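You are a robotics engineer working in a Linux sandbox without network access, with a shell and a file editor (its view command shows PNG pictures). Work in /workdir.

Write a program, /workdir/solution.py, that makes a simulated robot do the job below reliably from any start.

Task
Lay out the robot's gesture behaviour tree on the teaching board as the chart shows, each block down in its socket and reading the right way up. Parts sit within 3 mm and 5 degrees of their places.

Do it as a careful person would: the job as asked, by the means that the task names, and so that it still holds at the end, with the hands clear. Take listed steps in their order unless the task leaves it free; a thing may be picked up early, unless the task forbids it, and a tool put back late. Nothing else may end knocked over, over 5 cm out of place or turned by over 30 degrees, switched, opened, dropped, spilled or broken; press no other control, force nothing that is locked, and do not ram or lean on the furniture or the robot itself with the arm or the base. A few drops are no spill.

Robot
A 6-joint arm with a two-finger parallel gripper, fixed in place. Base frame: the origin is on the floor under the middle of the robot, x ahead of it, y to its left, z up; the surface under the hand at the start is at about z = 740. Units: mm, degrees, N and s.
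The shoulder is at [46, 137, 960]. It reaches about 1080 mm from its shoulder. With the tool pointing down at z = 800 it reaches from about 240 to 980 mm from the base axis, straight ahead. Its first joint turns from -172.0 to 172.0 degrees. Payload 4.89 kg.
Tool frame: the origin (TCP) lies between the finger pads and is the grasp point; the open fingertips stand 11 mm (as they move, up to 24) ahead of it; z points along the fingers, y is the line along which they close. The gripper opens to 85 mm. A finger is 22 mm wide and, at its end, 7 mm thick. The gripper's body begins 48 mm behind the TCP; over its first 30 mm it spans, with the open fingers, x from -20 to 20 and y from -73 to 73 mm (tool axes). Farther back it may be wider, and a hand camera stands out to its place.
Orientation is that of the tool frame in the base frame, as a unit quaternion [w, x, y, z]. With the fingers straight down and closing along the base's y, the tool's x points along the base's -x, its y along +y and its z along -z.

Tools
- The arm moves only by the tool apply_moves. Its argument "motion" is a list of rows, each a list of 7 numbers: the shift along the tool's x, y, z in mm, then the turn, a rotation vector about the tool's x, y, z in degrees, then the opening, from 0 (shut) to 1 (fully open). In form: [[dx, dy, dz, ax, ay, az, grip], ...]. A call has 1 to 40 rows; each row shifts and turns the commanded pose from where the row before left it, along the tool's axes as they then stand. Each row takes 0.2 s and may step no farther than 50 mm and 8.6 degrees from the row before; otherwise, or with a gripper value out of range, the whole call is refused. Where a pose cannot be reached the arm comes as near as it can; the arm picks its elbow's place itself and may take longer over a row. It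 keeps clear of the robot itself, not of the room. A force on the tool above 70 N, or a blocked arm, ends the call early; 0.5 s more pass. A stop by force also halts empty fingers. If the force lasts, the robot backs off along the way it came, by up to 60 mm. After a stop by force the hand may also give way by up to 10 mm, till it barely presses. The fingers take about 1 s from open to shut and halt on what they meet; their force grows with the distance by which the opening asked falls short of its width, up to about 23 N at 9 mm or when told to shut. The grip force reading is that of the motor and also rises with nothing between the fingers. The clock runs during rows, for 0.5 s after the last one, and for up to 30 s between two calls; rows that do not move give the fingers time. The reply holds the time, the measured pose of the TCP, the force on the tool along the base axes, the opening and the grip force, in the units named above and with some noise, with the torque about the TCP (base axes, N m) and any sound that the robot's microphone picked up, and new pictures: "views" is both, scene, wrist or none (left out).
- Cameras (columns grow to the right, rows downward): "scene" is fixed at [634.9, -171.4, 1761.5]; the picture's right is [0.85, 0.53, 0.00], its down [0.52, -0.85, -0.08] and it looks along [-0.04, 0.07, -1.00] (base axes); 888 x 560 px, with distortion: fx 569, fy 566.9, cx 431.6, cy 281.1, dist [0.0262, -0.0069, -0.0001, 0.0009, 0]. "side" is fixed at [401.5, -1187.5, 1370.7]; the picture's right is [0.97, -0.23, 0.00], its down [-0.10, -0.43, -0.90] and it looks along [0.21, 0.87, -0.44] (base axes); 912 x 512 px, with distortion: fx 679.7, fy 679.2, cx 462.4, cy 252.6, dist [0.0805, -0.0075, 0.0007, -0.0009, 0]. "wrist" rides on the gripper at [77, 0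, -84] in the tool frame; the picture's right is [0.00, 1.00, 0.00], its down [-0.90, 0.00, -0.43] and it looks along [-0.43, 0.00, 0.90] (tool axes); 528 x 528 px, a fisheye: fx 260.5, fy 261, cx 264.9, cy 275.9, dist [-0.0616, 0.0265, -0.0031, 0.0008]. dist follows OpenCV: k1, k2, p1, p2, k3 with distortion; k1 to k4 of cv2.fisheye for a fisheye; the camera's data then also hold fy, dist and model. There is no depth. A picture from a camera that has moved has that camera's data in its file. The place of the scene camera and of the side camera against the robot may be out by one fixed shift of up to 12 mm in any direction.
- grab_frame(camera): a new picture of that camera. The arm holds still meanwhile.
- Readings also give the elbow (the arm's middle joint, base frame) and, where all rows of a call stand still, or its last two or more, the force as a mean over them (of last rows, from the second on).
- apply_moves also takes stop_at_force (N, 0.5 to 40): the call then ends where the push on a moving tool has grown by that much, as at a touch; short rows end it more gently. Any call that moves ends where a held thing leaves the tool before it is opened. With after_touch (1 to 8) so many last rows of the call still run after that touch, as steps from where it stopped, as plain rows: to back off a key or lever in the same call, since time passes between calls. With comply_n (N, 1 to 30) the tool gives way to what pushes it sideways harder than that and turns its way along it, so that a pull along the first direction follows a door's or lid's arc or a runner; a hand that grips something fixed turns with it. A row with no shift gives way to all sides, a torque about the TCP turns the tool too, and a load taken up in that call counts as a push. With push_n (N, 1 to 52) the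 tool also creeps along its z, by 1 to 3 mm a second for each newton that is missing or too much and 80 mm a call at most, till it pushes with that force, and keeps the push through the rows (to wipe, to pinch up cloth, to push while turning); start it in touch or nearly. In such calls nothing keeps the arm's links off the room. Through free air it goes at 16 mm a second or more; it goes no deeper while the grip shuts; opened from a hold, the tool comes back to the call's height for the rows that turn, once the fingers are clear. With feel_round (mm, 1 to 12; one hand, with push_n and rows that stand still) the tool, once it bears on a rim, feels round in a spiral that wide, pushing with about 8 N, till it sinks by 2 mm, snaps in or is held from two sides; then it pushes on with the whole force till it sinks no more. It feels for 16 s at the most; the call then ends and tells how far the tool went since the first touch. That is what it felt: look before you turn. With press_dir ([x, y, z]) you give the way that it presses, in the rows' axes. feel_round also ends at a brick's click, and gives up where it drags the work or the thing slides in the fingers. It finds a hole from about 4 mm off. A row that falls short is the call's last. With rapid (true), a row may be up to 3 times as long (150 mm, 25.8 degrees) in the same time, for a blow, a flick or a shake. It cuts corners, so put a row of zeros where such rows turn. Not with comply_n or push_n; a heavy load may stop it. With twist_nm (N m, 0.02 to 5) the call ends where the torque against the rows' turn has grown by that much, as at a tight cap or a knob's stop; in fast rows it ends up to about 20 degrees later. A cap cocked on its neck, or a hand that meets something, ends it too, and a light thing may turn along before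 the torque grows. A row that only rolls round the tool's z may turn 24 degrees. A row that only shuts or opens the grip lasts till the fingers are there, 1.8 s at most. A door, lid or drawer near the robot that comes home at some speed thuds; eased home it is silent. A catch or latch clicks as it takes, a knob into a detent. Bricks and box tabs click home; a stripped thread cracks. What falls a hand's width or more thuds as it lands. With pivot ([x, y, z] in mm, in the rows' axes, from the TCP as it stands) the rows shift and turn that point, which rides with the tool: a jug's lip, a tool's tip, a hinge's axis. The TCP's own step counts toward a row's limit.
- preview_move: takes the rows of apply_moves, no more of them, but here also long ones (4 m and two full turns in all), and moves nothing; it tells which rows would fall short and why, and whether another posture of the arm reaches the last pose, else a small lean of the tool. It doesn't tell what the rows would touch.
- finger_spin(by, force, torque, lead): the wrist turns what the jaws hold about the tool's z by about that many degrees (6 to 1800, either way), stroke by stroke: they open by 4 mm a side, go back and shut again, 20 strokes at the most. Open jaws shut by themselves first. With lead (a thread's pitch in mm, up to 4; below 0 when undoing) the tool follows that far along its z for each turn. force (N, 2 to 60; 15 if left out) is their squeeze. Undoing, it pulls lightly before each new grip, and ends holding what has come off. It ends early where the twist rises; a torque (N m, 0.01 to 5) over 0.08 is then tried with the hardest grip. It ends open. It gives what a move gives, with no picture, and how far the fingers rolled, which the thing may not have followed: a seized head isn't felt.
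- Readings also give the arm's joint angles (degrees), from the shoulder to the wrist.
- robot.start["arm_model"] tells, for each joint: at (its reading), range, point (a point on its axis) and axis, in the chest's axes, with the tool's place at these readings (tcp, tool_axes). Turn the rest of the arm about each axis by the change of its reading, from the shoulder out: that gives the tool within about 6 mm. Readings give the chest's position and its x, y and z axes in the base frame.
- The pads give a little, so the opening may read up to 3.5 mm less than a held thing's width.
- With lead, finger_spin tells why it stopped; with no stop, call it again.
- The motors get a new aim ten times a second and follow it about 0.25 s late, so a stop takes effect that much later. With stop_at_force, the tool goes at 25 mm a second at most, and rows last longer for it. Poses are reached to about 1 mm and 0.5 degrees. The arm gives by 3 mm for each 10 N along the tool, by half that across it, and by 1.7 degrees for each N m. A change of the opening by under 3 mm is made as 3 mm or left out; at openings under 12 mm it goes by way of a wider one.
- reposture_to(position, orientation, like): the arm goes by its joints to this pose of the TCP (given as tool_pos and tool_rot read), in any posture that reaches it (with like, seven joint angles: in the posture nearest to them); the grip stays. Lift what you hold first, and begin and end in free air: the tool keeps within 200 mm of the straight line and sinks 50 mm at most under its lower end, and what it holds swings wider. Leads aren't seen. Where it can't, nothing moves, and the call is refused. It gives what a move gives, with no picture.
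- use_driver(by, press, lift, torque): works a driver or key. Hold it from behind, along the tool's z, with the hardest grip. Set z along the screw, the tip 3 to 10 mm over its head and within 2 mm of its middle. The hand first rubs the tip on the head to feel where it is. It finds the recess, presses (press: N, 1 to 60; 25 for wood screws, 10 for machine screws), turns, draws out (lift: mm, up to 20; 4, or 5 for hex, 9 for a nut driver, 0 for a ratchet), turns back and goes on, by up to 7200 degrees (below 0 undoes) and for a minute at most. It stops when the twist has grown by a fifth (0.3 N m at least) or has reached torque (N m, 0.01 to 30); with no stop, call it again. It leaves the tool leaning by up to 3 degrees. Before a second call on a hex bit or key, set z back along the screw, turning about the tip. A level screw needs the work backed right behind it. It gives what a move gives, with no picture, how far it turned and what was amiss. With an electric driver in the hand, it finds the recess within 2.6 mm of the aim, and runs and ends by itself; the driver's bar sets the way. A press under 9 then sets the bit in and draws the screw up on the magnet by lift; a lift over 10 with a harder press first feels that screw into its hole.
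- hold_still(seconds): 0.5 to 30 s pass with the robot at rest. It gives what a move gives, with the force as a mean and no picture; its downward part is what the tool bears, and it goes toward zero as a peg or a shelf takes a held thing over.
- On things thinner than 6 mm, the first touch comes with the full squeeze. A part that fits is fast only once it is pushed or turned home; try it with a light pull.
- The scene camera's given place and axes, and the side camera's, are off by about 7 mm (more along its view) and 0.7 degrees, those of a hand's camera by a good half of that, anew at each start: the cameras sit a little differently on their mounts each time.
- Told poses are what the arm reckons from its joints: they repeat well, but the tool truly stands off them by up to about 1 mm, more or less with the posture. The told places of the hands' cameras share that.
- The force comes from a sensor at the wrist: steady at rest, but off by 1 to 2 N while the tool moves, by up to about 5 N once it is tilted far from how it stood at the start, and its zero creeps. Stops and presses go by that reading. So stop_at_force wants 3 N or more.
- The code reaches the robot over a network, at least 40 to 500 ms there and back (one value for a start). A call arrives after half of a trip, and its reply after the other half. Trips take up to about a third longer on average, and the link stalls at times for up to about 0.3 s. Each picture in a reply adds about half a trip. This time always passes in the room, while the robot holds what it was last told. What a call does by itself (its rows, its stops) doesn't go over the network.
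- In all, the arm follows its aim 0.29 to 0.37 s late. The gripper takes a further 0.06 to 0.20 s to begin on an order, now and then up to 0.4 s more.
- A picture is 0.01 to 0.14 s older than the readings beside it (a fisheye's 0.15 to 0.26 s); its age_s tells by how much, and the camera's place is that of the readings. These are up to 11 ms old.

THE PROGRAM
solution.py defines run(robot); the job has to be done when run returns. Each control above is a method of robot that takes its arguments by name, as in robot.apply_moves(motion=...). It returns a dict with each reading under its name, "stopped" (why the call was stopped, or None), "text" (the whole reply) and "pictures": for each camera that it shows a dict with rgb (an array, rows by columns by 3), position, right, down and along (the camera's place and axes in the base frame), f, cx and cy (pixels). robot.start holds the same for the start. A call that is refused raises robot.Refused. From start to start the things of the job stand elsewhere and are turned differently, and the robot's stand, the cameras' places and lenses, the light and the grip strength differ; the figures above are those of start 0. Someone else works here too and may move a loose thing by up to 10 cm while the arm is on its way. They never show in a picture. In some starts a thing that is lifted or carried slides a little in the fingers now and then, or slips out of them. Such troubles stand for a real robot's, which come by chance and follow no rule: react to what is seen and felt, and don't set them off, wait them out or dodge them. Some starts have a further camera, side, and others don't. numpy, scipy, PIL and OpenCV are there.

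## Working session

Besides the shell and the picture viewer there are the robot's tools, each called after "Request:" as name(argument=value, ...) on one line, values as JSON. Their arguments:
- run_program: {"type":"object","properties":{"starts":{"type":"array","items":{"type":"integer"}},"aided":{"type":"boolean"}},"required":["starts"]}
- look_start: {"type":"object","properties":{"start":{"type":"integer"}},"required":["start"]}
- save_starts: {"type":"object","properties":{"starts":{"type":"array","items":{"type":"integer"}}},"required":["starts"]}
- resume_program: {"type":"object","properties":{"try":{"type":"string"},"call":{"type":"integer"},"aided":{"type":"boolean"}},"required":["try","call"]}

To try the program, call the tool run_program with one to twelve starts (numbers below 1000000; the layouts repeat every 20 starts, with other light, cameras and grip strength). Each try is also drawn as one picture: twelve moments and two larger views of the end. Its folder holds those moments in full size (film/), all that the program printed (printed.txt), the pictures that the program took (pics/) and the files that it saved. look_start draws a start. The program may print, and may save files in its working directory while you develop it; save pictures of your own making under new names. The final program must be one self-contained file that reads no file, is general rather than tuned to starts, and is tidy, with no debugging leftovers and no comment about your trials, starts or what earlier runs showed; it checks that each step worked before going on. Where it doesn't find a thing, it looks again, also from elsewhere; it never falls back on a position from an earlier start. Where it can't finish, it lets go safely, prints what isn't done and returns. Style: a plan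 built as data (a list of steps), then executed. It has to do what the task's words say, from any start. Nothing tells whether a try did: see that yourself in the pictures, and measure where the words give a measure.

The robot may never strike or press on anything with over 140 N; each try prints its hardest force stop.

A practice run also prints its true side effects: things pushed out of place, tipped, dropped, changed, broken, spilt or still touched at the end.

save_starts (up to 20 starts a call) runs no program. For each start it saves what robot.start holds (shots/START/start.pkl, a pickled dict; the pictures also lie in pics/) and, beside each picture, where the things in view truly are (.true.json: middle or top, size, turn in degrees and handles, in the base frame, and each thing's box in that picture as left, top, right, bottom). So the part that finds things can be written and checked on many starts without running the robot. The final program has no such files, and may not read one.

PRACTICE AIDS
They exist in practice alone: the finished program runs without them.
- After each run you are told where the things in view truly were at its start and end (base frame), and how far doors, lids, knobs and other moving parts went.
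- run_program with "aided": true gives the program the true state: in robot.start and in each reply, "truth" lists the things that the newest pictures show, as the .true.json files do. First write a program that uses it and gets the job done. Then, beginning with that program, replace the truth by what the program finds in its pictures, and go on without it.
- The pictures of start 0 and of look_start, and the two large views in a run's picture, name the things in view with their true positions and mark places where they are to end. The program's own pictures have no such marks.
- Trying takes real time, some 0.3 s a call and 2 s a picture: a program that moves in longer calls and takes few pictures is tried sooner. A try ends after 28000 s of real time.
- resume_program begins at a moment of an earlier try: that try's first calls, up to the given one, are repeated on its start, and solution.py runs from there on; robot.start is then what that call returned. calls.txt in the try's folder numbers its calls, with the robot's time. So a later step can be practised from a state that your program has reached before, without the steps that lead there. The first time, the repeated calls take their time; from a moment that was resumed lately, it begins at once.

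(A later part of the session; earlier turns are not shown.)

```bash
cd /workdir && cat src/60_arm.py src/80_plan.py
```

```text
# ---------------------------------------------------------------- the arm

def tool_at(position, heading=0.0, pitch=0.0):
    """The hand pointing down. At heading 0 its camera looks ahead; pitch swings the fingers ahead."""
    return frame(position, turn([0, 0, heading]) @ turn([0, -pitch, 0]) @ TOOL_DOWN)


def heading_of(tool):
    return yaw_of(tool @ frame(rotation=TOOL_DOWN))


def raised(pose, height):
    return frame((0, 0, height)) @ pose


def at_height(pose, z):
    return raised(pose, z - pose[2, 3])


def within_reach(pose):
    """A pose of the upright hand, drawn in or pushed out to where the arm can hold it."""
    radial = pose[:2, 3] - FIRST_AXIS
    distance = np.linalg.norm(radial)
    allowed = np.clip(distance, 230, 1115 - pose[2, 3] / 4)
    return frame((*radial * (allowed / distance - 1), 0)) @ pose


class Arm:
    """Moves in the base frame. `aim` is the pose that the hand holds, less its scatter."""

    def __init__(self, robot):
        self.robot = robot
        self.reading = robot.start
        self.aim = self.pose
        self.opening = FULL_OPENING
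        self.mount = np.zeros(6)

    @property
    def pose(self):
        return tool_pose(self.reading)

    @property
    def view(self):
        return View(self.reading, mount=self.mount)

    def still(self, count):
        return [[0.0] * 6 + [self.opening / FULL_OPENING]] * count

    def rows_through(self, poses, stride):
        """Straight lines with a pause at each corner. The wrist never turns through its back."""
        rows, here = [], self.aim
        for pose in poses:
            shift = pose[:3, 3] - here[:3, 3]
            twist = Rotation.from_matrix(here[:3, :3].T @ pose[:3, :3]).as_rotvec(degrees=True)
            if abs(heading_of(pose) - heading_of(here)) > 180:
                twist *= 1 - 360 / np.linalg.norm(twist)
            length = max(np.linalg.norm(shift) / stride, np.linalg.norm(twist) / 8)
            count = math.ceil(length)
            for i in range(count):
                axes = here[:3, :3] @ turn(twist * i / count)
                rows.append([*map(float, shift @ axes / count), *map(float, twist / count),
                             self.opening / FULL_OPENING])
            rows += self.still(int(length > 0.2))
            here = pose
        return rows

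    def apply(self, rows, views="none", **options):
        """Run the rows. Returns why the arm was stopped, or None."""
        for first in range(0, len(rows), 40):
            try:
                self.reading = self.robot.apply_moves(
                    motion=rows[first:first + 40], views=views if first + 40 >= len(rows) else "none", **options)
            except self.robot.Refused as refusal:
                raise Trouble(f"a move was refused: {refusal}") from refusal
            self.aim = self.pose
            if self.reading["stopped"]:
                break
        return self.reading["stopped"]

    def move(self, *poses, stride=40.0, views="none"):
        """Go through the poses in free air and come to rest."""
        stopped = self.apply(self.rows_through(poses, stride) + self.still(1), views)
        if stopped:
            raise Trouble(stopped)
        miss = self.pose[:3, 3] - poses[-1][:3, 3]
        if np.linalg.norm(miss) > 8:
            raise Trouble("the arm did not reach its goal")
        if np.linalg.norm(miss) < 1.5:
            self.aim = frame(-0.7 * miss) @ self.pose

    def look(self, *poses):
        """Go through the poses and take a picture with the hand camera."""
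        self.move(*poses, views="wrist")
        return self.view

    def feel(self, pose, stride=5.0):
        """Go slowly toward a pose, up to a light touch. Returns how far short the hand stayed."""
        self.apply(self.rows_through([pose], stride) + self.still(1), stop_at_force=TOUCH_FORCE)
        return float(np.linalg.norm(self.pose[:3, 3] - pose[:3, 3]))

    def set_opening(self, opening, views="none"):
        self.opening = opening
        self.apply(self.still(2), views)


# ---------------------------------------------------------------- the plan

@dataclass
class Step:
    name: str
    action: Callable
    arguments: tuple = ()
    tries: int = 2
    vital: bool = False


PREPARE = [Step("find the board", Job.find_board, vital=True),
           Step("calibrate the camera", Job.calibrate_camera, tries=3, vital=True),
           Step("read the chart", Job.read_chart, tries=3, vital=True),
           Step("find the blocks", Job.take_stock, tries=1)]
FILL = [Step(f"fill socket {i + 1}", Job.fill, (i,), tries=8) for i in range(len(SOCKETS))]
INSPECT = [Step("look the board over", Job.inspect)]

# A second and third round of filling do nothing unless a socket was found wanting.
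PLAN = PREPARE + FILL + INSPECT + FILL + INSPECT + FILL + [Step("withdraw the hand", Job.withdraw)]


def carry_out(job, step):
    """Try a step till it works or its tries are used up. Returns whether it worked."""
    for _ in range(step.tries):
        try:
            step.action(job, *step.arguments)
            return True
        except Trouble as trouble:
            print(f"{step.name}: {trouble}")
        try:
            job.free_hand()
        except Trouble as trouble:
            print(f"clearing the hand: {trouble}")
    return False


def run(robot):
    job = Job(robot)
    for step in PLAN:
        if not carry_out(job, step) and step.vital:
            print(f"Not done: could not {step.name}, so no block has been laid.")
            return
    unfilled = [i + 1 for i in range(len(SOCKETS)) if not job.is_filled(i)]
    print(f"Not done: sockets {unfilled} lack their blocks." if unfilled else "All blocks are in their sockets.")
```

```bash
cd /workdir && sed -n 1,420p src/70_job.py
```

```text
# ---------------------------------------------------------------- the job

def seat(index):
    """The frame, on the board, of a block that is down in a socket."""
    return frame((*SOCKETS[index], BLOCK_HALF[2] - RIM_HEIGHT))


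def gap_between(a, b):
    return float(np.linalg.norm(a[:2, 3] - b[:2, 3]))


def gap_in_view(view, a, b):
    """How far apart the labels of two blocks appear, whatever their heights."""
    first, second = ((block @ TOP_FACE)[:3, 3] - view.eye for block in (a, b))
    return float(np.linalg.norm(np.cross(first, unit(second))))


def underside(block):
    return carry(block, BLOCK_CORNERS)[:, 2].min()


def leans(block):
    """Whether a block rests on none of its faces."""
    return np.abs(block[2, :3]).max() < math.cos(math.radians(18))


def grasp_on(block, axis, heading):
    """The hand's pose with the fingertips just past the middle of a block."""
    tips_ahead = 24 - 13 * (2 * BLOCK_HALF[axis] / FULL_OPENING) ** 1.6
    return tool_at(block[:3, 3], heading) @ frame((0, 0, 1 - tips_ahead))


def squared_in_fingers(tool, block, axis):
    """A block's frame in the tool's, once the fingers have shut on it along one of its axes."""
    grip = inverse(tool) @ block
    squaring = np.cross(grip[:3, axis], [0, np.sign(grip[1, axis]), 0])
    return frame(grip[:3, 3] * (1, 0, 1), turn(np.degrees(squaring)) @ grip[:3, :3])


@dataclass
class Hold:
    """A block in the fingers: its frame in the tool's, the width gripped, its label as gripped."""
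    block: Block
    grip: np.ndarray
    width: float
    label: Label
    recognised: bool


class Job:
    """What is known of the table, and the steps that the plan is made of."""

    def __init__(self, robot):
        self.arm = Arm(robot)
        self.first_views = [View(robot.start, camera) for camera in ("wrist", "scene")]
        self.board = self.chart = self.hold = None
        self.cards, self.blocks, self.balked_axes, self.sought_in_vain = [], [], [], []
        self.last_seen = {}

    # ------------------------------------------------------------ getting about

    @property
    def table(self):
        return self.board[2, 3] - BOARD_HEIGHT

    def over_board(self, u, v, height, heading=0.0, pitch=0.0):
        return tool_at(carry(self.board, (u, v, height)), yaw_of(self.board) + 90 + heading, pitch)

    def on_board(self, point):
        return carry(inverse(self.board), point)[:2]

    def plane_at(self, spot, height):
        return at_height(self.board @ frame((*spot, 0)), self.table + height)

    def near_chart(self, tool):
        if self.chart is None:
            return False
        x, y, z = carry(inverse(self.chart) @ tool, HAND_CORNERS).T
        return ((np.abs(x) < SHEET_SIDE + 20) & (y < SHEET_TOP + 20) & (z < 10)).any()

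    def route(self, goal):
        """The way to a pose: up, across and down, all of it clear of the chart."""
        here, goal = self.arm.pose, within_reach(goal)
        while self.near_chart(goal):
            goal = raised(goal, 5)
        z = max(here[2, 3], goal[2, 3])
        ends = [np.append(pose[:2, 3], heading_of(pose)) for pose in (here, goal)]
        while any(self.near_chart(tool_at((x, y, z), heading)) for x, y, heading in np.linspace(*ends, 20)):
            z += 5
        return [within_reach(pose) for pose in (at_height(here, z), at_height(goal, z), goal)]

    def look_from(self, pose):
        return self.arm.look(*self.route(pose))

    def look_over(self, spot):
        return self.look_from(self.over_board(spot[0], spot[1] + 60, 110))

    # ------------------------------------------------------------ board and chart

    def find_board(self):
        """Spot the board, and make sure of it from straight above."""
        lookouts = (self.look_from(tool_at(spot)) for spot in LOOKOUTS)
        views = itertools.chain([self.first_views], ([view] for view in lookouts))
        self.first_views = []
        for group in filter(None, views):
            likeness, board = max((spot_board(view, TABLE_Z) for view in group), key=lambda hit: hit[0])
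            if likeness < 0.33:
                continue
            view = self.look_from(tool_at(carry(board, (0, 30, 170))))
            board, share = fit_board(view, spot_board(view, TABLE_Z)[1], (4, 3, 2))
            if share > 0.5:
                return self.shift_board(board)
        raise Trouble("the board is nowhere to be seen")

    def shift_board(self, board):
        """Note where the board lies now; the blocks in its sockets go with it."""
        self.board = board if self.board is None else at_height(board, self.board[2, 3])
        for block in self.blocks:
            if block.socket is not None:
                block.pose = self.board @ seat(block.socket)

    def track_board(self, view):
        """The board lies loose, so it is measured anew in each picture that relies on it."""
        boxes = [(block.pose, BLOCK_HALF + 1) for block in self.blocks]
        board, share = fit_board(view, self.board, (6, 3, 2), boxes, trust=np.array([0.3, 0.3, 3, 0.5]))
        if share < 0.6:
            self.find_board()
            raise Trouble("the board was not where it had been")
        self.shift_board(board)

    def calibrate_camera(self):
        views = [self.look_from(self.over_board(*stance)) for stance in CALIBRATION_STANCES]
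        mount, board, share = calibrate(views, self.board)
        if share < 0.75:
            self.find_board()
            raise Trouble("the pictures of the board do not agree")
        self.arm.mount, self.board = mount, board

    def read_chart(self):
        """Find the chart and read the card for each socket; like cards become one."""
        for u in (0, -90, 90):
            views = [self.arm.look(self.over_board(u, 90, 200, 0, 54))]
            chart, share = fit_chart(views, spot_chart(views[0], self.board)[1], (7, 5, 3, 2))
            if share > 0.75:
                break
        else:
            raise Trouble("the chart is nowhere to be seen")
        for x, y in READING_SPOTS:
            stance = tool_at(carry(chart, (x, y, 190)), yaw_of(chart) + 90, 35)
            views.append(self.arm.look(stance @ frame(-CAMERA_IN_TOOL)))
            chart, share = fit_chart(views, chart, (4, 3, 2))
            cards = read_cards(views, chart)
            if len(views) > 4 and all(cards):
                break
        self.arm.move(self.over_board(0, 30, 170))
        if share < 0.75 or not all(cards):
            raise Trouble("the chart could not be read")
        self.chart = chart
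        self.cards = [next(first for first in cards if first.likeness(card) > ALIKE) for card in cards]

    # ------------------------------------------------------------ finding blocks

    def note_blocks(self, view, cards, middle, reach):
        """Bring the list of blocks up to date from a picture. Returns those that it shows."""
        shown = []
        for seen in spot_blocks(view, cards, middle, reach):
            same = [block for block in self.blocks if block.card is seen.card
                    and gap_in_view(view, block.pose, seen.pose) < (16 if block.socket is None else 5)]
            block = min(same, key=lambda block: gap_in_view(view, block.pose, seen.pose), default=seen)
            if block is seen:
                self.blocks.append(block)
            elif block.socket is None:
                block.pose = seen.pose
            shown.append(block)
        return shown

    def unaccounted(self, cards):
        return [card for card in dict.fromkeys(cards)
                if sum(block.card is card for block in self.blocks) < self.cards.count(card)]

    def note_missing(self, view, spot, heights=LABEL_HEIGHTS):
        for height in heights:
            missing = self.unaccounted(self.cards)
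            if missing:
                self.note_blocks(view, missing, self.plane_at(spot, height), 170)

    def take_stock(self):
        for spot in SEARCH_SPOTS:
            self.note_missing(self.look_over(spot), spot, LABEL_HEIGHTS[:1])
            if not self.unaccounted(self.cards):
                return
        raise Trouble("not all blocks have been found")

    def study(self, card, spot):
        """Look at a place from four sides. Returns the block there if it leans or shows no label."""
        views = [self.look_over(spot + offset) for offset in STUDY_OFFSETS]
        clues = [Clues(view, card, self.blocks) for view in views]
        places = [place for clue in clues for place in clue.patches(self.plane_at(spot, STRAY_HEIGHT), 40)]
        pose = fit_shape(clues, places[0], self.table) if places else None
        if pose is None or not leans(pose):
            for view in views:
                self.note_missing(view, spot)
        if pose is None or any(math.dist(pose[:3, 3], block.pose[:3, 3]) < 13 for block in self.blocks):
            return None
        return Block(card, pose)

    def colour_patches(self, view, card, spot):
        """Places near where a block with this card went astray, at which a view shows its colour."""
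        sheet = box_between(self.chart, (-SHEET_SIDE, -SHEET_TOP, -5), (SHEET_SIDE, SHEET_TOP, 5))
        places = Clues(view, card, self.blocks).patches(self.plane_at(spot, STRAY_HEIGHT), 150)
        patches = [self.on_board(place) for place in places if not hidden_by([sheet], view.eye, place)]
        return [patch for patch in patches if math.dist(patch, self.last_seen.get(card, patch)) < STRAY_RANGE]

    def leads(self, card):
        """Yield places worth studying for a missing block, noting the labels that show on the way."""
        spots, studied = SEARCH_SPOTS, []
        if card in self.last_seen:
            spots = [*self.last_seen[card] + STUDY_OFFSETS, *spots]
            yield self.last_seen[card]
        for spot in spots:
            view = self.look_over(spot)
            self.note_missing(view, spot)
            if not self.unaccounted([card]):
                return
            for patch in self.colour_patches(view, card, spot):
                if all(math.dist(patch, other) > 25 for other in studied):
                    studied.append(patch)
                    yield patch

    def search(self, card):
        """Look round for the missing blocks with this card. Returns one that has to be turned, if any."""
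        if self.unaccounted([card]) and self.sought_in_vain.count(card) < 3:
            for spot in self.leads(card):
                stray = self.study(card, spot)
                if stray or not self.unaccounted([card]):
                    return stray
            self.sought_in_vain += self.unaccounted([card])
        return None

    def forget(self, block):
        self.blocks = [other for other in self.blocks if other is not block]
        self.last_seen[block.card] = self.on_board(block.pose[:3, 3])

    def examine(self, block):
        """Measure a block in two close pictures, and note the socket if it fills one."""
        def above():
            return at_height(grasp_on(block.pose, *self.choose_grasp(block)), self.table + TRAVEL_HEIGHT)

        for offset in EXAMINING_OFFSETS:
            views = [self.look_from(above() @ frame(offset))]
            if block in self.note_blocks(views[0], [block.card], frame((block.pose @ TOP_FACE)[:3, 3]), 110):
                break
        else:
            self.forget(block)
            raise Trouble("the block is no longer where it was")
        views.append(self.look_from(above()))
        pose = triangulate_label(views, block.pose, block.card)
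        if min(block.card.likeness_at(view, pose) for view in views) < 0.55:
            self.forget(block)
            raise Trouble("the two pictures of the block do not agree")
        block.pose = pose
        if (np.abs(self.on_board(pose[:3, 3])) < BOARD_HALF).all():
            self.track_board(views[0])
        block.socket = next((i for i, card in enumerate(self.cards)
                             if card is block.card and self.is_seated(pose, i)), None)

    def is_seated(self, pose, index):
        off = inverse(self.board @ seat(index)) @ pose
        return (np.linalg.norm(off[:2, 3]) < 2.5 and abs(off[2, 3]) < 1.6
                and abs(yaw_of(off)) < 4 and tilt_of(off) < 4)

    # ------------------------------------------------------------ handling blocks

    def choose_grasp(self, block):
        """The axis to shut along and the hand's heading: by the ends and upright if there is room."""
        obstacles = [(other.pose, BLOCK_HALF) for other in self.blocks if other is not block]
        obstacles.append(box_between(self.board, (*-BOARD_HALF, -BOARD_HEIGHT), (*BOARD_HALF, -RIM_HEIGHT)))
        options = []
        for axis, side in itertools.product(range(3), (90, -90)):
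            x, y, slope = block.pose[:3, axis]
            heading = wrapped(math.degrees(math.atan2(y, x)) + side)
            if abs(heading) > WRIST_RANGE or abs(slope) > 0.75:
                continue
            tips = [(along, finger * (BLOCK_HALF[axis] + out), 0) for along, out, finger
                    in itertools.product((-12, 0, 12), (2, 10, 18), (-1, 1))]
            tips = carry(tool_at(block.pose[:3, 3], heading), tips)
            cramped = hidden_by(obstacles, block.pose[:3, 3] + (0, 0, 5000), tips).mean()
            cost = (0.3 * axis + 0.1 * (side < 0) + 3 * abs(slope) + 6 * cramped + self.balked_axes.count(axis)
                    + 10 * self.near_chart(grasp_on(block.pose, axis, heading)))
            options.append((cost, axis, heading))
        return min(options)[1:]

    def pick(self, block):
        """Take a block and lift it clear of the others."""
        axis, heading = self.choose_grasp(block)
        width, grasp = 2 * BLOCK_HALF[axis], grasp_on(block.pose, axis, heading)
        self.arm.opening = width + 16
        self.arm.move(*self.route(at_height(grasp, max(self.table + TRAVEL_HEIGHT, grasp[2, 3] + 35))))
        if self.arm.feel(grasp) > 5:
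            self.balked_axes.append(axis)
            raise Trouble("a finger met something on the way down")
        self.arm.set_opening(0, views="wrist")
        view, card = self.arm.view, block.card
        grip = squared_in_fingers(view.tool, block.pose, axis)
        self.hold = Hold(block, grip, width, Label.on_block(view, view.tool @ grip, card.white),
                         card.likeness_at(view, follow_slide(view, grip, card)) > 0.35)
        if not self.still_holding():
            self.balked_axes.append(axis)
            raise Trouble(f"the fingers shut to {self.arm.reading['width']:.0f} mm, not {width:.0f}")
        self.balked_axes = []
        self.arm.move(self.carrying(self.arm.pose), stride=20)

    def still_holding(self):
        return self.hold is not None and abs(self.arm.reading["width"] - self.hold.width) < 3.5

    def carrying(self, tool):
        """A pose of the hand, brought to the height at which the held block clears the others."""
        return raised(tool, self.table + CARRY_HEIGHT - underside(tool @ self.hold.grip))

    def release(self):
        """Open the fingers a little and draw them up."""
        if self.hold:
            self.hold.block.pose = self.arm.pose @ self.hold.grip
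        if self.arm.opening == 0:
            self.arm.set_opening(min(FULL_OPENING, self.arm.reading["width"] + 12))
        self.hold = None
        z = max(self.table + TRAVEL_HEIGHT, self.arm.pose[2, 3])
        self.arm.move(at_height(self.arm.pose, z), stride=25)

    def set_down(self, heading, pitch=0.0):
        """Carry the held block to the free table, lower it till it touches and let go."""
        block = self.hold.block
        others = [other.pose for other in self.blocks if other is not block]
        spot = max((self.plane_at(spot, 0) for spot in PARKING_SPOTS),
                   key=lambda spot: min([120] + [gap_between(spot, other) for other in others]))
        upright, tool = (self.carrying(tool_at(spot[:3, 3], heading, angle)) for angle in (0, pitch))
        self.arm.move(*self.route(upright), tool)
        self.arm.feel(raised(tool, -CARRY_HEIGHT - 6), stride=3)
        self.release()
        if block not in self.blocks:
            self.forget(block)

    def park(self):
        """Set the held block down, reading as nearly like the board as the wrist allows."""
        heading = wrapped(yaw_of(self.board) - yaw_of(tool_at((0, 0, 0)) @ self.hold.grip))
        self.set_down(np.clip(heading, -100, 100))

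    def turn_over(self, stray):
        """Roll a block that shows no label onto its next face; one that leans is just laid flat."""
        self.forget(stray)
        heading, pitch = ROLLING_STANCE
        if leans(stray.pose):
            pitch = 0.0
        self.pick(stray)
        self.set_down(heading, pitch)

    def aim(self, index):
        """Hover over a socket; measure it and the held block. Returns the pose that seats the block."""
        hold = self.hold
        view = self.look_from(self.carrying(self.board @ seat(index) @ inverse(hold.grip)))
        if not self.still_holding():
            raise Trouble("the block has slipped out")
        hold.block.pose = follow_slide(view, hold.grip, hold.label)
        if hold.label.likeness_at(view, hold.block.pose) < ALIKE:
            raise Trouble("the block has turned in the fingers")
        hold.grip = squared_in_fingers(view.tool, hold.block.pose, 0)
        self.track_board(view)
        return self.board @ seat(index) @ inverse(hold.grip)

    def fits_socket(self):
        """Whether the held block can go into a socket with the hand upright and facing the chart."""
        tool = self.board @ inverse(self.hold.grip)
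        facing = wrapped(heading_of(tool) - yaw_of(self.board) - 90)
        return self.hold.recognised and tilt_of(tool) > 172 and abs(facing) < 20 and self.hold.grip[2, 3] > 16.5

    def insert(self, index):
        """Lower the held block into a socket and let go once it is felt to be down."""
        for _ in range(3):
            place = self.aim(index)
            if not self.fits_socket():
                break
            self.arm.move(raised(place, RIM_HEIGHT + 5), stride=15)
            if all(self.arm.feel(raised(place, -1), stride) > 2.5 for stride in (3, 2)):
                self.arm.apply(self.arm.still(3), push_n=8, feel_round=3)
            if not self.still_holding():
                raise Trouble("the block has slipped out")
            if self.arm.pose[2, 3] < place[2, 3] + 2.5:
                return self.release()
        raise Trouble("the block does not go down into the socket")

    def free_hand(self):
        """After trouble: set down whatever is held and get the fingers clear."""
        try:
            if self.hold and self.arm.reading["width"] > NARROWEST_HOLD:
                self.arm.move(self.carrying(self.arm.pose), stride=20)
                self.park()
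        except Trouble as trouble:
            print(f"setting the block down: {trouble}")
        if self.hold and self.arm.reading["width"] <= NARROWEST_HOLD:
            self.hold.block.pose = self.arm.pose @ self.hold.grip
            self.forget(self.hold.block)
        if self.board is not None:
            self.release()

    # ------------------------------------------------------------ sockets

    def is_filled(self, index):
        return any(block.socket == index for block in self.blocks)

    def loose_block(self, card):
        """The next block to lay with this card, label up. Strays on the board come first."""
        for _ in range(6):
            stray = self.search(card)
            if not stray:
                break
            self.turn_over(stray)
        loose = [block for block in self.blocks if block.card is card and block.socket is None]
        if not loose:
            raise Trouble("no block with this label is to be seen")
        return min(loose, key=lambda block: np.abs(self.on_board(block.pose[:3, 3]))[0])
```

```bash
cd /workdir && sed -n 420,900p src/70_job.py
```

```text
        return min(loose, key=lambda block: np.abs(self.on_board(block.pose[:3, 3]))[0])

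    def fill(self, index):
        """Bring the right block into a socket, unless it is there."""
        if self.is_filled(index):
            return
        block = self.loose_block(self.cards[index])
        self.examine(block)
        if block.socket is None:
            self.pick(block)
            if not self.fits_socket():
                raise Trouble("the block has to be set down and gripped anew")
            self.insert(index)
            self.examine(block)
        if not self.is_filled(index):
            raise Trouble("the block is not down in this socket")

    def inspect(self):
        """Look the board over; a socket whose block is not seen in place counts as unfilled."""
        doubtful = [block for block in self.blocks if block.socket is not None]
        for spot in INSPECTION_SPOTS:
            if not doubtful:
                break
            view = self.look_over(spot)
            self.track_board(view)
            for block in list(doubtful):
                pose = align_label([view], block.pose, block.card, LEVEL)
                if block.card.likeness_at(view, pose) > ALIKE and self.is_seated(pose, block.socket):
                    doubtful.remove(block)
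        for block in doubtful:
            block.socket = None

    def withdraw(self):
        self.arm.opening = FULL_OPENING
        self.arm.move(*self.route(self.over_board(0, -100, 220)))
```

```bash
cd /workdir && cat src/30_board.py src/40_chart.py src/45_label.py src/50_shape.py
```

```text
# ---------------------------------------------------------------- the board

def edge_model():
    """Points on the rims' top edges and round the board's dark face, each with the direction
    along its edge and the one from light to dark."""
    rows = []
    for axis, side in itertools.product((0, 1), (-1, 1)):
        across, along = np.eye(3)[axis] * side, np.eye(3)[1 - axis]
        for socket, outer in itertools.product(SOCKETS, (0, 1)):
            middle = np.append(socket, 0) + across * (SOCKET_HALF[axis] + outer * RIM_WIDTH)
            for offset in (-7, 0, 7) if axis == 0 else (-14, -5, 5, 14):
                rows.append((middle + along * offset, along, across * (2 * outer - 1)))
        middle = across * BOARD_FACE_HALF[axis] - (0, 0, RIM_HEIGHT)
        for offset in np.arange(5 - BOARD_FACE_HALF[1 - axis], BOARD_FACE_HALF[1 - axis], 10):
            rows.append((middle + along * offset, along, -across))
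    return np.array(rows).transpose(1, 0, 2)


def board_edges(view, board, reach, boxes=()):
    """The face's border and the rims' far edges: there something light stands against the dark."""
    points, along, outward = edge_model()
    clear = (((points - carry(inverse(board), view.eye)) * outward).sum(-1) > 0) | (points[:, 2] < 0)
    for side in (-1.5, 3):
        clear &= view.sees(carry(board, points + side * outward), boxes)
    return find_edges(view, board, points[clear], along[clear], outward[clear], reach,
                      lambda inside, outside: grey(inside - outside) / 4)


def spot_board(view, table_z):
    """Search the table for the pattern of rims. Returns (likeness, frame)."""
    plane, half = frame((600, 0, table_z + BOARD_HEIGHT)), (450, 750)
    shade = np.log(grey(view.flatten(plane, half, 1)) + 15)
    ridges = np.clip(cv2.morphologyEx(shade, cv2.MORPH_TOPHAT, np.ones((9, 9))), 0, 0.4)
    ridges = blur(ridges, 2.5)[::3, ::3]
    ridges *= view.sees(carry(plane, grid(half, 1)[::3, ::3]))
    ridges += np.random.default_rng(0).normal(0, 0.01, ridges.shape).astype(np.float32)
    corners = (SOCKET_HALF + RIM_WIDTH / 2) * np.array([(-1, -1), (1, -1), (1, 1), (-1, 1)])
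    best = (-1.0, None)
    for yaw in np.arange(-180, 180, 1.5):
        outlines = (SOCKETS[:, None] + corners) @ turn([0, 0, yaw])[:2, :2].T * [1, -1]
        margin = 3 * np.ceil(np.abs(outlines).max((0, 1)) / 3 + 2).astype(int)
        pattern = np.zeros(2 * margin[::-1] + 1, np.float32)
        cv2.polylines(pattern, list(np.round(outlines + margin).astype(np.int32)), True, 1, 2)
        match = cv2.matchTemplate(ridges, blur(pattern, 2.5)[::3, ::3], cv2.TM_CCOEFF_NORMED)
        _, likeness, _, corner = cv2.minMaxLoc(match)
        if likeness > best[0]:
            x, y = (3 * np.array(corner) + margin - half) * [1, -1]
            best = (likeness, plane @ level_frame(x, y, 0, yaw))
    return best


def fit_board(view, board, reaches, boxes=(), trust=0.05):
    """Refine the board's frame in one view. Returns (frame, share of edges that fit)."""
    first = board
    for reach in reaches:
        edges = board_edges(view, board, reach, boxes)
        step = solve(lambda s: np.append(edges.misfit(first @ level_frame(*s)), trust * s), 4,
                     scale=max(0.5, reach / 4))
        board = first @ level_frame(*step)
    return board, share_fitting([edges], board)


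def calibrate(views, board):
    """Fit the hand camera's mounting error and the board's frame to several views together."""
    starts = [fit_board(view, board, (6, 4, 3))[0] for view in views]
    for reach in (2, 3, 2):
        edges = [board_edges(view, start, reach) for view, start in zip(views, starts)]

        def misfit(step):
            pose, mount = board @ level_frame(*step[6:]), nudge(step[:6])
            return np.concatenate([e.misfit(pose, e.view.told @ mount) for e in edges])

        step = solve(misfit, 10, scale=reach / 4)
        starts = [board @ level_frame(*step[6:])] * len(views)
        for view in views:
            view.pose = view.told @ nudge(step[:6])
    return step[:6], starts[0], share_fitting(edges, starts[0])


# ---------------------------------------------------------------- the chart

def spot_chart(view, board):
    """Search behind the board for the pattern of cards. Returns (likeness, frame)."""
    scale, half = 0.25, np.array([380, 220])
    cards = CHART_ZOOM[:2] * SOCKETS
    spots = grid((200, 124), scale)[:, :, None, :2]
    on_card = (np.abs(spots - cards) < CARD_HALF[:2]).all(-1).any(-1)
    pattern = blur(1 - on_card.astype(np.float32), 0.7)
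    paleness = blur(np.log(view.rgb.min(-1) + 20), 2)
    best = (-1.0, None)
    for yaw, distance in itertools.product(np.arange(-30, 31, 3.0), range(160, 381, 10)):
        plane = board @ frame((0, distance, 96), turn([0, 0, yaw]) @ turn([CHART_LEAN, 0, 0]))
        flat = view.at_pixels(view.project(carry(plane, grid(half, scale))), paleness)
        match = cv2.matchTemplate(flat, pattern, cv2.TM_CCOEFF_NORMED)
        _, likeness, _, corner = cv2.minMaxLoc(match)
        if likeness > best[0]:
            x, y = (corner - (np.array(match.shape[::-1]) - 1) / 2) * [1, -1] / scale
            best = (likeness, plane @ frame((x, y, 0)))
    return best


def card_edges(view, chart, reach):
    rows = []
    for socket, axis, side in itertools.product(SOCKETS, (0, 1), (-1, 1)):
        across, along = np.eye(3)[axis] * side, np.eye(3)[1 - axis]
        middle = CHART_ZOOM * np.append(socket, 0) + CARD_HALF * across
        for offset in (-10, -3, 3, 10) if axis == 0 else (-22, -15, 15, 22):
            rows.append((middle + along * offset, along, across))
    points, along, outward = np.array(rows).transpose(1, 0, 2)
    seen = view.sees(carry(chart, points + 4 * outward))
    return find_edges(view, chart, points[seen], along[seen], outward[seen], reach,
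                      lambda inside, outside: (outside - inside).max(-1) / 8)


def fit_chart(views, chart, reaches):
    """Refine the chart's frame. Returns (frame, share of edges that fit)."""
    for reach in reaches:
        edges = [card_edges(view, chart, reach) for view in views]
        step = solve(lambda s: np.concatenate([0.01 * s] + [e.misfit(chart @ nudge(s)) for e in edges]),
                     6, scale=max(0.5, reach / 4))
        chart = chart @ nudge(step)
    return chart, share_fitting(edges, chart)


# ---------------------------------------------------------------- labels

TOP_FACE = frame((0, 0, BLOCK_HALF[2]))
HALF_TURN_ABOUT_SYMBOL = level_frame(0, 6.5, 0, 180)
FINE = 2.0
SYMBOL, WORDS = np.s_[2:25, 2:-2], np.s_[25:-2, 2:-2]
ALIKE = 0.68

# How far a block's frame may be off along and about its own axes.
LEVEL = (5, 5, 0.01, 0.01, 0.01, 10)
LEVEL_ANY_HEIGHT = (5, 5, 5, 0.01, 0.01, 10)
ANY_WAY = (5, 5, 5, 10, 10, 10)
IN_FINGERS = (0.3, 0.1, 4, 0.7, 0.3, 0.3)


def print_of(rgb, scale, softness=0.4):
    """The pattern of ink in a flattened picture, freed of shadow, glare and colour."""
    shade = np.sqrt(grey(rgb))
    detail = blur(shade, softness * scale) - blur(shade, 2.2 * softness * scale)
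    return detail / np.sqrt(blur(detail ** 2, 3 * scale) + 0.2 * np.mean(detail ** 2) + 1e-5)


def tint_of(rgb):
    """Colour without brightness: the logarithms of the channels, less their mean."""
    logs = np.log(rgb + 8)
    return logs - logs.mean(-1, keepdims=True)


class Label:
    """An upright picture of a label, from the chart or from a block, and the tint of white."""

    def __init__(self, rgb, white):
        self.rgb, self.white = rgb, white
        self.print = print_of(rgb, FINE, 0.7)
        self.tint = np.median(tint_of(rgb), (0, 1)) - white

    @classmethod
    def on_block(cls, view, block, white):
        return cls(view.flatten(block @ TOP_FACE, LABEL_HALF, FINE), white)

    def colour_gap(self, tint):
        """How far tints lie from this one, allowing for glare, which makes a colour paler."""
        depth = np.clip(tint @ self.tint / (self.tint @ self.tint + 1e-6), 0.4, 1.2)
        return np.linalg.norm(tint - depth[..., None] * self.tint, axis=-1)

    def likeness(self, other):
        """Near 1 for the same print and colour, the same way up."""
        symbol, words = (np.corrcoef(self.print[part].ravel(), other.print[part].ravel())[0, 1]
                         for part in (SYMBOL, WORDS))
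        return float(min(symbol, (symbol + words) / 2) - np.clip(self.colour_gap(other.tint) - 0.2, 0, 0.15))

    def likeness_at(self, view, block):
        return self.likeness(Label.on_block(view, block, self.white))


def read_cards(views, chart):
    """The label that the chart shows for each socket; None where no view shows the card."""
    cards = []
    for socket in SOCKETS:
        card = chart @ frame(CHART_ZOOM * np.append(socket, 0)) @ np.diag([CARD_ZOOM, CARD_ZOOM, 1, 1])
        clear = [v for v in views if v.sees(carry(card, grid(BLOCK_HALF, 0.5))).all()]
        if not clear:
            cards.append(None)
            continue
        nearness = [np.linalg.norm(v.eye - card[:3, 3]) ** -6 for v in clear]
        rgb = np.average([v.flatten(card, LABEL_HALF, FINE) for v in clear], 0, nearness)
        paper = clear[0].flatten(card @ frame((0, BLOCK_HALF[1] + 3, 0)), (BLOCK_HALF[0], 1), 1)
        cards.append(Label(rgb.astype(np.float32), np.median(tint_of(paper), (0, 1))))
    return cards


def align_label(views, block, label, slack, softnesses=(1.4, 0.8, 0.4, 0.4)):
    """Move a block's frame till its label lies on the print that the views show.

    `slack` is how far the frame is likely to be off; clear evidence takes it farther.
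    """
    spots = grid(LABEL_HALF, FINE)
    weight = (np.clip(LABEL_HALF - np.abs(spots[..., :2]), 0, 1.5) / 1.5).prod(-1).ravel()
    motions = [np.broadcast_to(axis, spots.shape) for axis in np.eye(3)]
    motions += [np.cross(np.radians(axis), spots) for axis in np.eye(3)]
    first, step = block @ TOP_FACE, np.zeros(6)
    for softness in softnesses:
        wanted = print_of(label.rgb, FINE, softness)
        down, right = np.gradient(wanted, 1 / FINE)
        slopes = []
        for view in views:
            ray = spots - carry(inverse(first @ nudge(step)), view.eye)
            flows = [motion - ray * motion[..., 2:] / ray[..., 2:] for motion in motions]
            slopes.append(np.array([(right * f[..., 0] - down * f[..., 1]).ravel() for f in flows]))
        for _ in range(4):
            stiffness = 1 / (np.square(slack) + step ** 2 / 4)
            normal, pull = np.diag(stiffness), -stiffness * step
            for view, slope in zip(views, slopes):
                shown = print_of(view.flatten(first @ nudge(step), LABEL_HALF, FINE), FINE, softness)
                normal = normal + (slope * weight) @ slope.T
                pull = pull - slope @ (weight * (shown - wanted).ravel())
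            step = step + np.clip(np.linalg.solve(normal, pull), -4, 4)
    return first @ nudge(step) @ inverse(TOP_FACE)


def triangulate_label(views, block, label):
    """A block's frame from two views, given how the first one shows it."""
    ray = unit(views[0].eye - (block @ TOP_FACE)[:3, 3])
    block = max((frame(ray * rise) @ block for rise in range(-16, 27, 2)),
                key=lambda pose: label.likeness_at(views[1], pose))
    block = align_label(views, block, label, ANY_WAY)
    if tilt_of(block) > 6:
        return block
    level = level_frame(*(block @ TOP_FACE)[:3, 3], yaw_of(block)) @ inverse(TOP_FACE)
    return align_label(views, level, label, LEVEL_ANY_HEIGHT, (0.4, 0.4))


def follow_slide(view, grip, label):
    """A held block's frame, allowing for a slide in the fingers since its label was pictured."""
    block = max((view.tool @ frame((0, 0, slide)) @ grip for slide in range(-6, 11)),
                key=lambda pose: label.likeness_at(view, pose))
    return align_label([view], block, label, IN_FINGERS, (0.6, 0.4, 0.4))


@dataclass(eq=False)
class Block:
    """A block that has been seen: its card on the chart, its frame and the socket that it fills."""
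    card: Label
    pose: np.ndarray
    socket: int = None


def spot_blocks(view, cards, plane, reach):
    """Find the upturned labels within `reach` of the middle of a level plane."""
    spots = carry(plane, grid((reach, reach), 1))
    flat = view.flatten(plane, (reach, reach), 1)
    shade = np.sqrt(grey(flat))
    detail = blur(shade, 0.9) - blur(shade, 2.2)
    detail = detail / np.sqrt(blur(detail ** 2, 3) + 0.04 ** 2)
    stress = np.where(np.arange(21) < 12, 1, 0.4).astype(np.float32)[:, None]
    prints = [np.pad(stress * print_of(card.rgb, FINE, 1.0)[1::2, ::2], ((10, 10), (2, 2))) for card in cards]
    scores = np.zeros((len(cards), *detail.shape), np.float32)
    yaws = np.zeros(scores.shape)
    for yaw in range(0, 360, 10):
        spin = cv2.getRotationMatrix2D((20, 20), yaw, 1)
        patterns = [cv2.warpAffine(upright, spin, upright.shape) for upright in prints]
        energy = np.sqrt(cv2.filter2D(detail ** 2, -1, np.float32(patterns[0] != 0)) + 20)
        for pattern, best, best_yaw in zip(patterns, scores, yaws):
            score = cv2.filter2D(detail, -1, pattern / np.linalg.norm(pattern)) / energy
            best_yaw[score > best] = yaw
            np.maximum(best, score, out=best)
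    tints = tint_of(np.float32(cv2.medianBlur(np.uint8(np.minimum(flat, 255)), 17)))
    for card, score in zip(cards, scores):
        score -= np.maximum(0, card.colour_gap(tints - card.white) - 0.2)
    scores *= view.sees(spots)
    blocks = []
    while scores.max() > 0.48:
        kind, row, column = np.unravel_index(scores.argmax(), scores.shape)
        near = np.linalg.norm(spots - spots[row, column], axis=-1)
        pose = level_frame(*spots[row, column], yaw_of(plane) + yaws[kind, row, column])
        pose = max((align_label([view], guess @ inverse(TOP_FACE), cards[kind], LEVEL_ANY_HEIGHT, (1.4, 0.8))
                    for guess in (pose, pose @ HALF_TURN_ABOUT_SYMBOL)),
                   key=lambda pose: cards[kind].likeness_at(view, pose))
        scores[kind, near < 8] = 0
        if cards[kind].likeness_at(view, pose) > ALIKE:
            blocks.append(Block(cards[kind], pose))
            scores[:, near < 20] = 0
    return blocks


# ---------------------------------------------------------------- blocks that show no label

WARM_SHADE = np.array([0.2, 0.05, -0.25])
COLOUR_BINS = (90, 72, 40)


def colour_cells(rgb):
    """Indices into a histogram over hue and brightness."""
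    red, green, blue = np.moveaxis(np.log(rgb + 8), -1, 0)
    cells = [(red - blue) * 18 + 36, (2 * green - red - blue) * 12 + 36, (red + green + blue) * 3 - 16]
    return tuple(np.clip(cell, 0, size - 1).astype(int) for cell, size in zip(cells, COLOUR_BINS))


def colour_density(cells):
    counts = np.zeros(COLOUR_BINS)
    np.add.at(counts, cells, 1 / cells[0].size)
    return gaussian_filter(counts, 0.8)


def likely_colours(card):
    """Samples of how a card's block may look: lit, paler in glare, or warmer in shade."""
    chance = np.random.default_rng(0)
    light, warmth, haze = chance.uniform((-1.6, 0, 0), (0.6, 1, 1), (30000, 3)).T[..., None]
    paint = np.log(np.median(card.rgb, (0, 1)) + 2)
    paint = paint + card.tint * chance.uniform(-0.1, 0.3, light.shape)
    rgb = np.exp(paint + light + warmth * np.clip(-light, 0, 1) * WARM_SHADE)
    rgb += np.exp(card.white) * haze ** 3 * np.where(light > -0.5, 110, 15)
    return np.minimum(rgb * chance.normal(1, 0.025, rgb.shape), 255)


class Clues:
    """What one view says of a block's colour (votes, from -1 to 1) and of edges."""

    def __init__(self, view, card, others):
        self.view = view
        cells = colour_cells(blur(view.rgb, 0.8))
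        block = colour_density(colour_cells(likely_colours(card)))[cells]
        rest = 0.3 * colour_density(cells)[cells] + 1e-5
        votes = np.float32((block - rest) / (block + rest))
        alike = [(other.pose, 1.1 * BLOCK_HALF) for other in others if card.colour_gap(other.card.tint) < 0.35]
        for pose, half in view.hand[:2] + alike:
            outline = view.project(carry(pose, half * np.sign(BLOCK_CORNERS)))
            cv2.fillConvexPoly(votes, cv2.convexHull(np.int32(outline)), -0.3)
        self.votes = blur(votes, 2)
        down, right = np.gradient(blur(np.log(view.rgb + 8), 1.3), axis=(0, 1))
        self.slopes = blur(np.dstack([grey(right ** 2), grey(2 * right * down), grey(down ** 2)]), 0.7)

    def patches(self, plane, reach):
        """The block-sized patches of the colour on a level plane, best first."""
        spots = carry(plane, grid((reach, reach), 0.5))
        flat = np.where(self.view.sees(spots), self.view.at_pixels(self.view.project(spots), self.votes), -1)
        core = blur(flat, 3)
        patch = np.minimum(core - blur(flat, 12), core + 0.5)
        peaks = (patch == cv2.dilate(patch, np.ones((15, 15)))) & (patch > 0.4)
        return list(spots[peaks][np.argsort(-patch[peaks])])

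    def inside(self, middles, rotations):
        """For many poses of a block: the votes within its outline, and the outline's area."""
        steps = list(itertools.product(np.linspace(-0.75, 0.75, 4), repeat=2))
        faces = list(itertools.product(range(3), (-1, 1), steps))
        points = BLOCK_HALF * [np.insert(step, axis, side) for axis, side, step in faces]
        normals = np.array([side * np.eye(3)[axis] for axis, side, _ in faces]) * BLOCK_HALF.prod() / BLOCK_HALF / 4
        points = middles[:, None] + points @ rotations.transpose(0, 2, 1)
        areas = np.maximum(0, (normals @ rotations.transpose(0, 2, 1) * unit(self.view.eye - points)).sum(-1))
        return (areas * self.view.at_pixels(self.view.project(points), self.votes)).sum(1), areas.sum(1)

    def along_edges(self, middles, rotations):
        """For many poses of a block: the length of its edges that show in the view, and that should."""
        edges = list(itertools.product(range(3), itertools.product((-1, 1), repeat=2), np.linspace(-0.7, 0.7, 4)))
        points = BLOCK_HALF * [np.insert(np.array(sides, float), axis, step) for axis, sides, step in edges]
        along = np.eye(3)[[axis for axis, _, _ in edges]]
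        eye = ((self.view.eye - middles)[:, None] @ rotations)
        lengths = along @ BLOCK_HALF / 2 * ((eye - points) * np.sign(points) * (1 - along) > 0).any(-1)
        start, end = (self.view.project(middles[:, None] + p @ rotations.transpose(0, 2, 1))
                      for p in (points, points + along))
        x, y = np.moveaxis(unit(end - start), -1, 0)
        across = (self.view.at_pixels(start, self.slopes) * np.stack([y * y, -x * y, x * x], -1)).sum(-1)
        lengths = lengths * np.minimum(1, np.linalg.norm(end - start, axis=-1))
        return (lengths * np.tanh(np.sqrt(np.maximum(across, 0)) / 0.06)).sum(1), lengths.sum(1)


def fit_shape(clues, place, floor):
    """The frame in which a block best fits the clues near a place, or None if no block is there.

    The frame is right but for the block's symmetry: the label may be on either large face.
    """
    def merit(middles, rotations):
        return sum(clue.inside(middles, rotations)[0] + 6 * clue.along_edges(middles, rotations)[0] for clue in clues)

    chance = np.random.default_rng(0)
    middles = place + chance.normal(0, (4, 4, 9), (2000, 3))
    rotations = Rotation.from_quat(chance.normal(size=(2000, 4))).as_matrix()
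    for spread in np.geomspace(1, 0.1, 14):
        middles[:, 2] = np.maximum(middles[:, 2], floor + np.abs(rotations[:, 2]) @ BLOCK_HALF)
        best = np.argsort(-merit(middles, rotations))[:50]
        found = middles[best[:1]], rotations[best[:1]]
        kept = np.repeat(best, 10)
        rolls = turn(chance.choice((0, 0, 0, 45, 90, -45), (500, 1)) * (1, 0, 0))
        middles = middles[kept] + chance.normal(0, 2.5 * spread, (500, 3))
        rotations = turn(chance.normal(0, 12 * spread, (500, 3))) @ rotations[kept] @ rolls
    vote, area = np.sum([clue.inside(*found) for clue in clues], (0, 2))
    shown, length = np.sum([clue.along_edges(*found) for clue in clues], (0, 2))
    return frame(found[0][0], found[1][0]) if vote / area > -0.05 and shown / length > 0.65 else None
```

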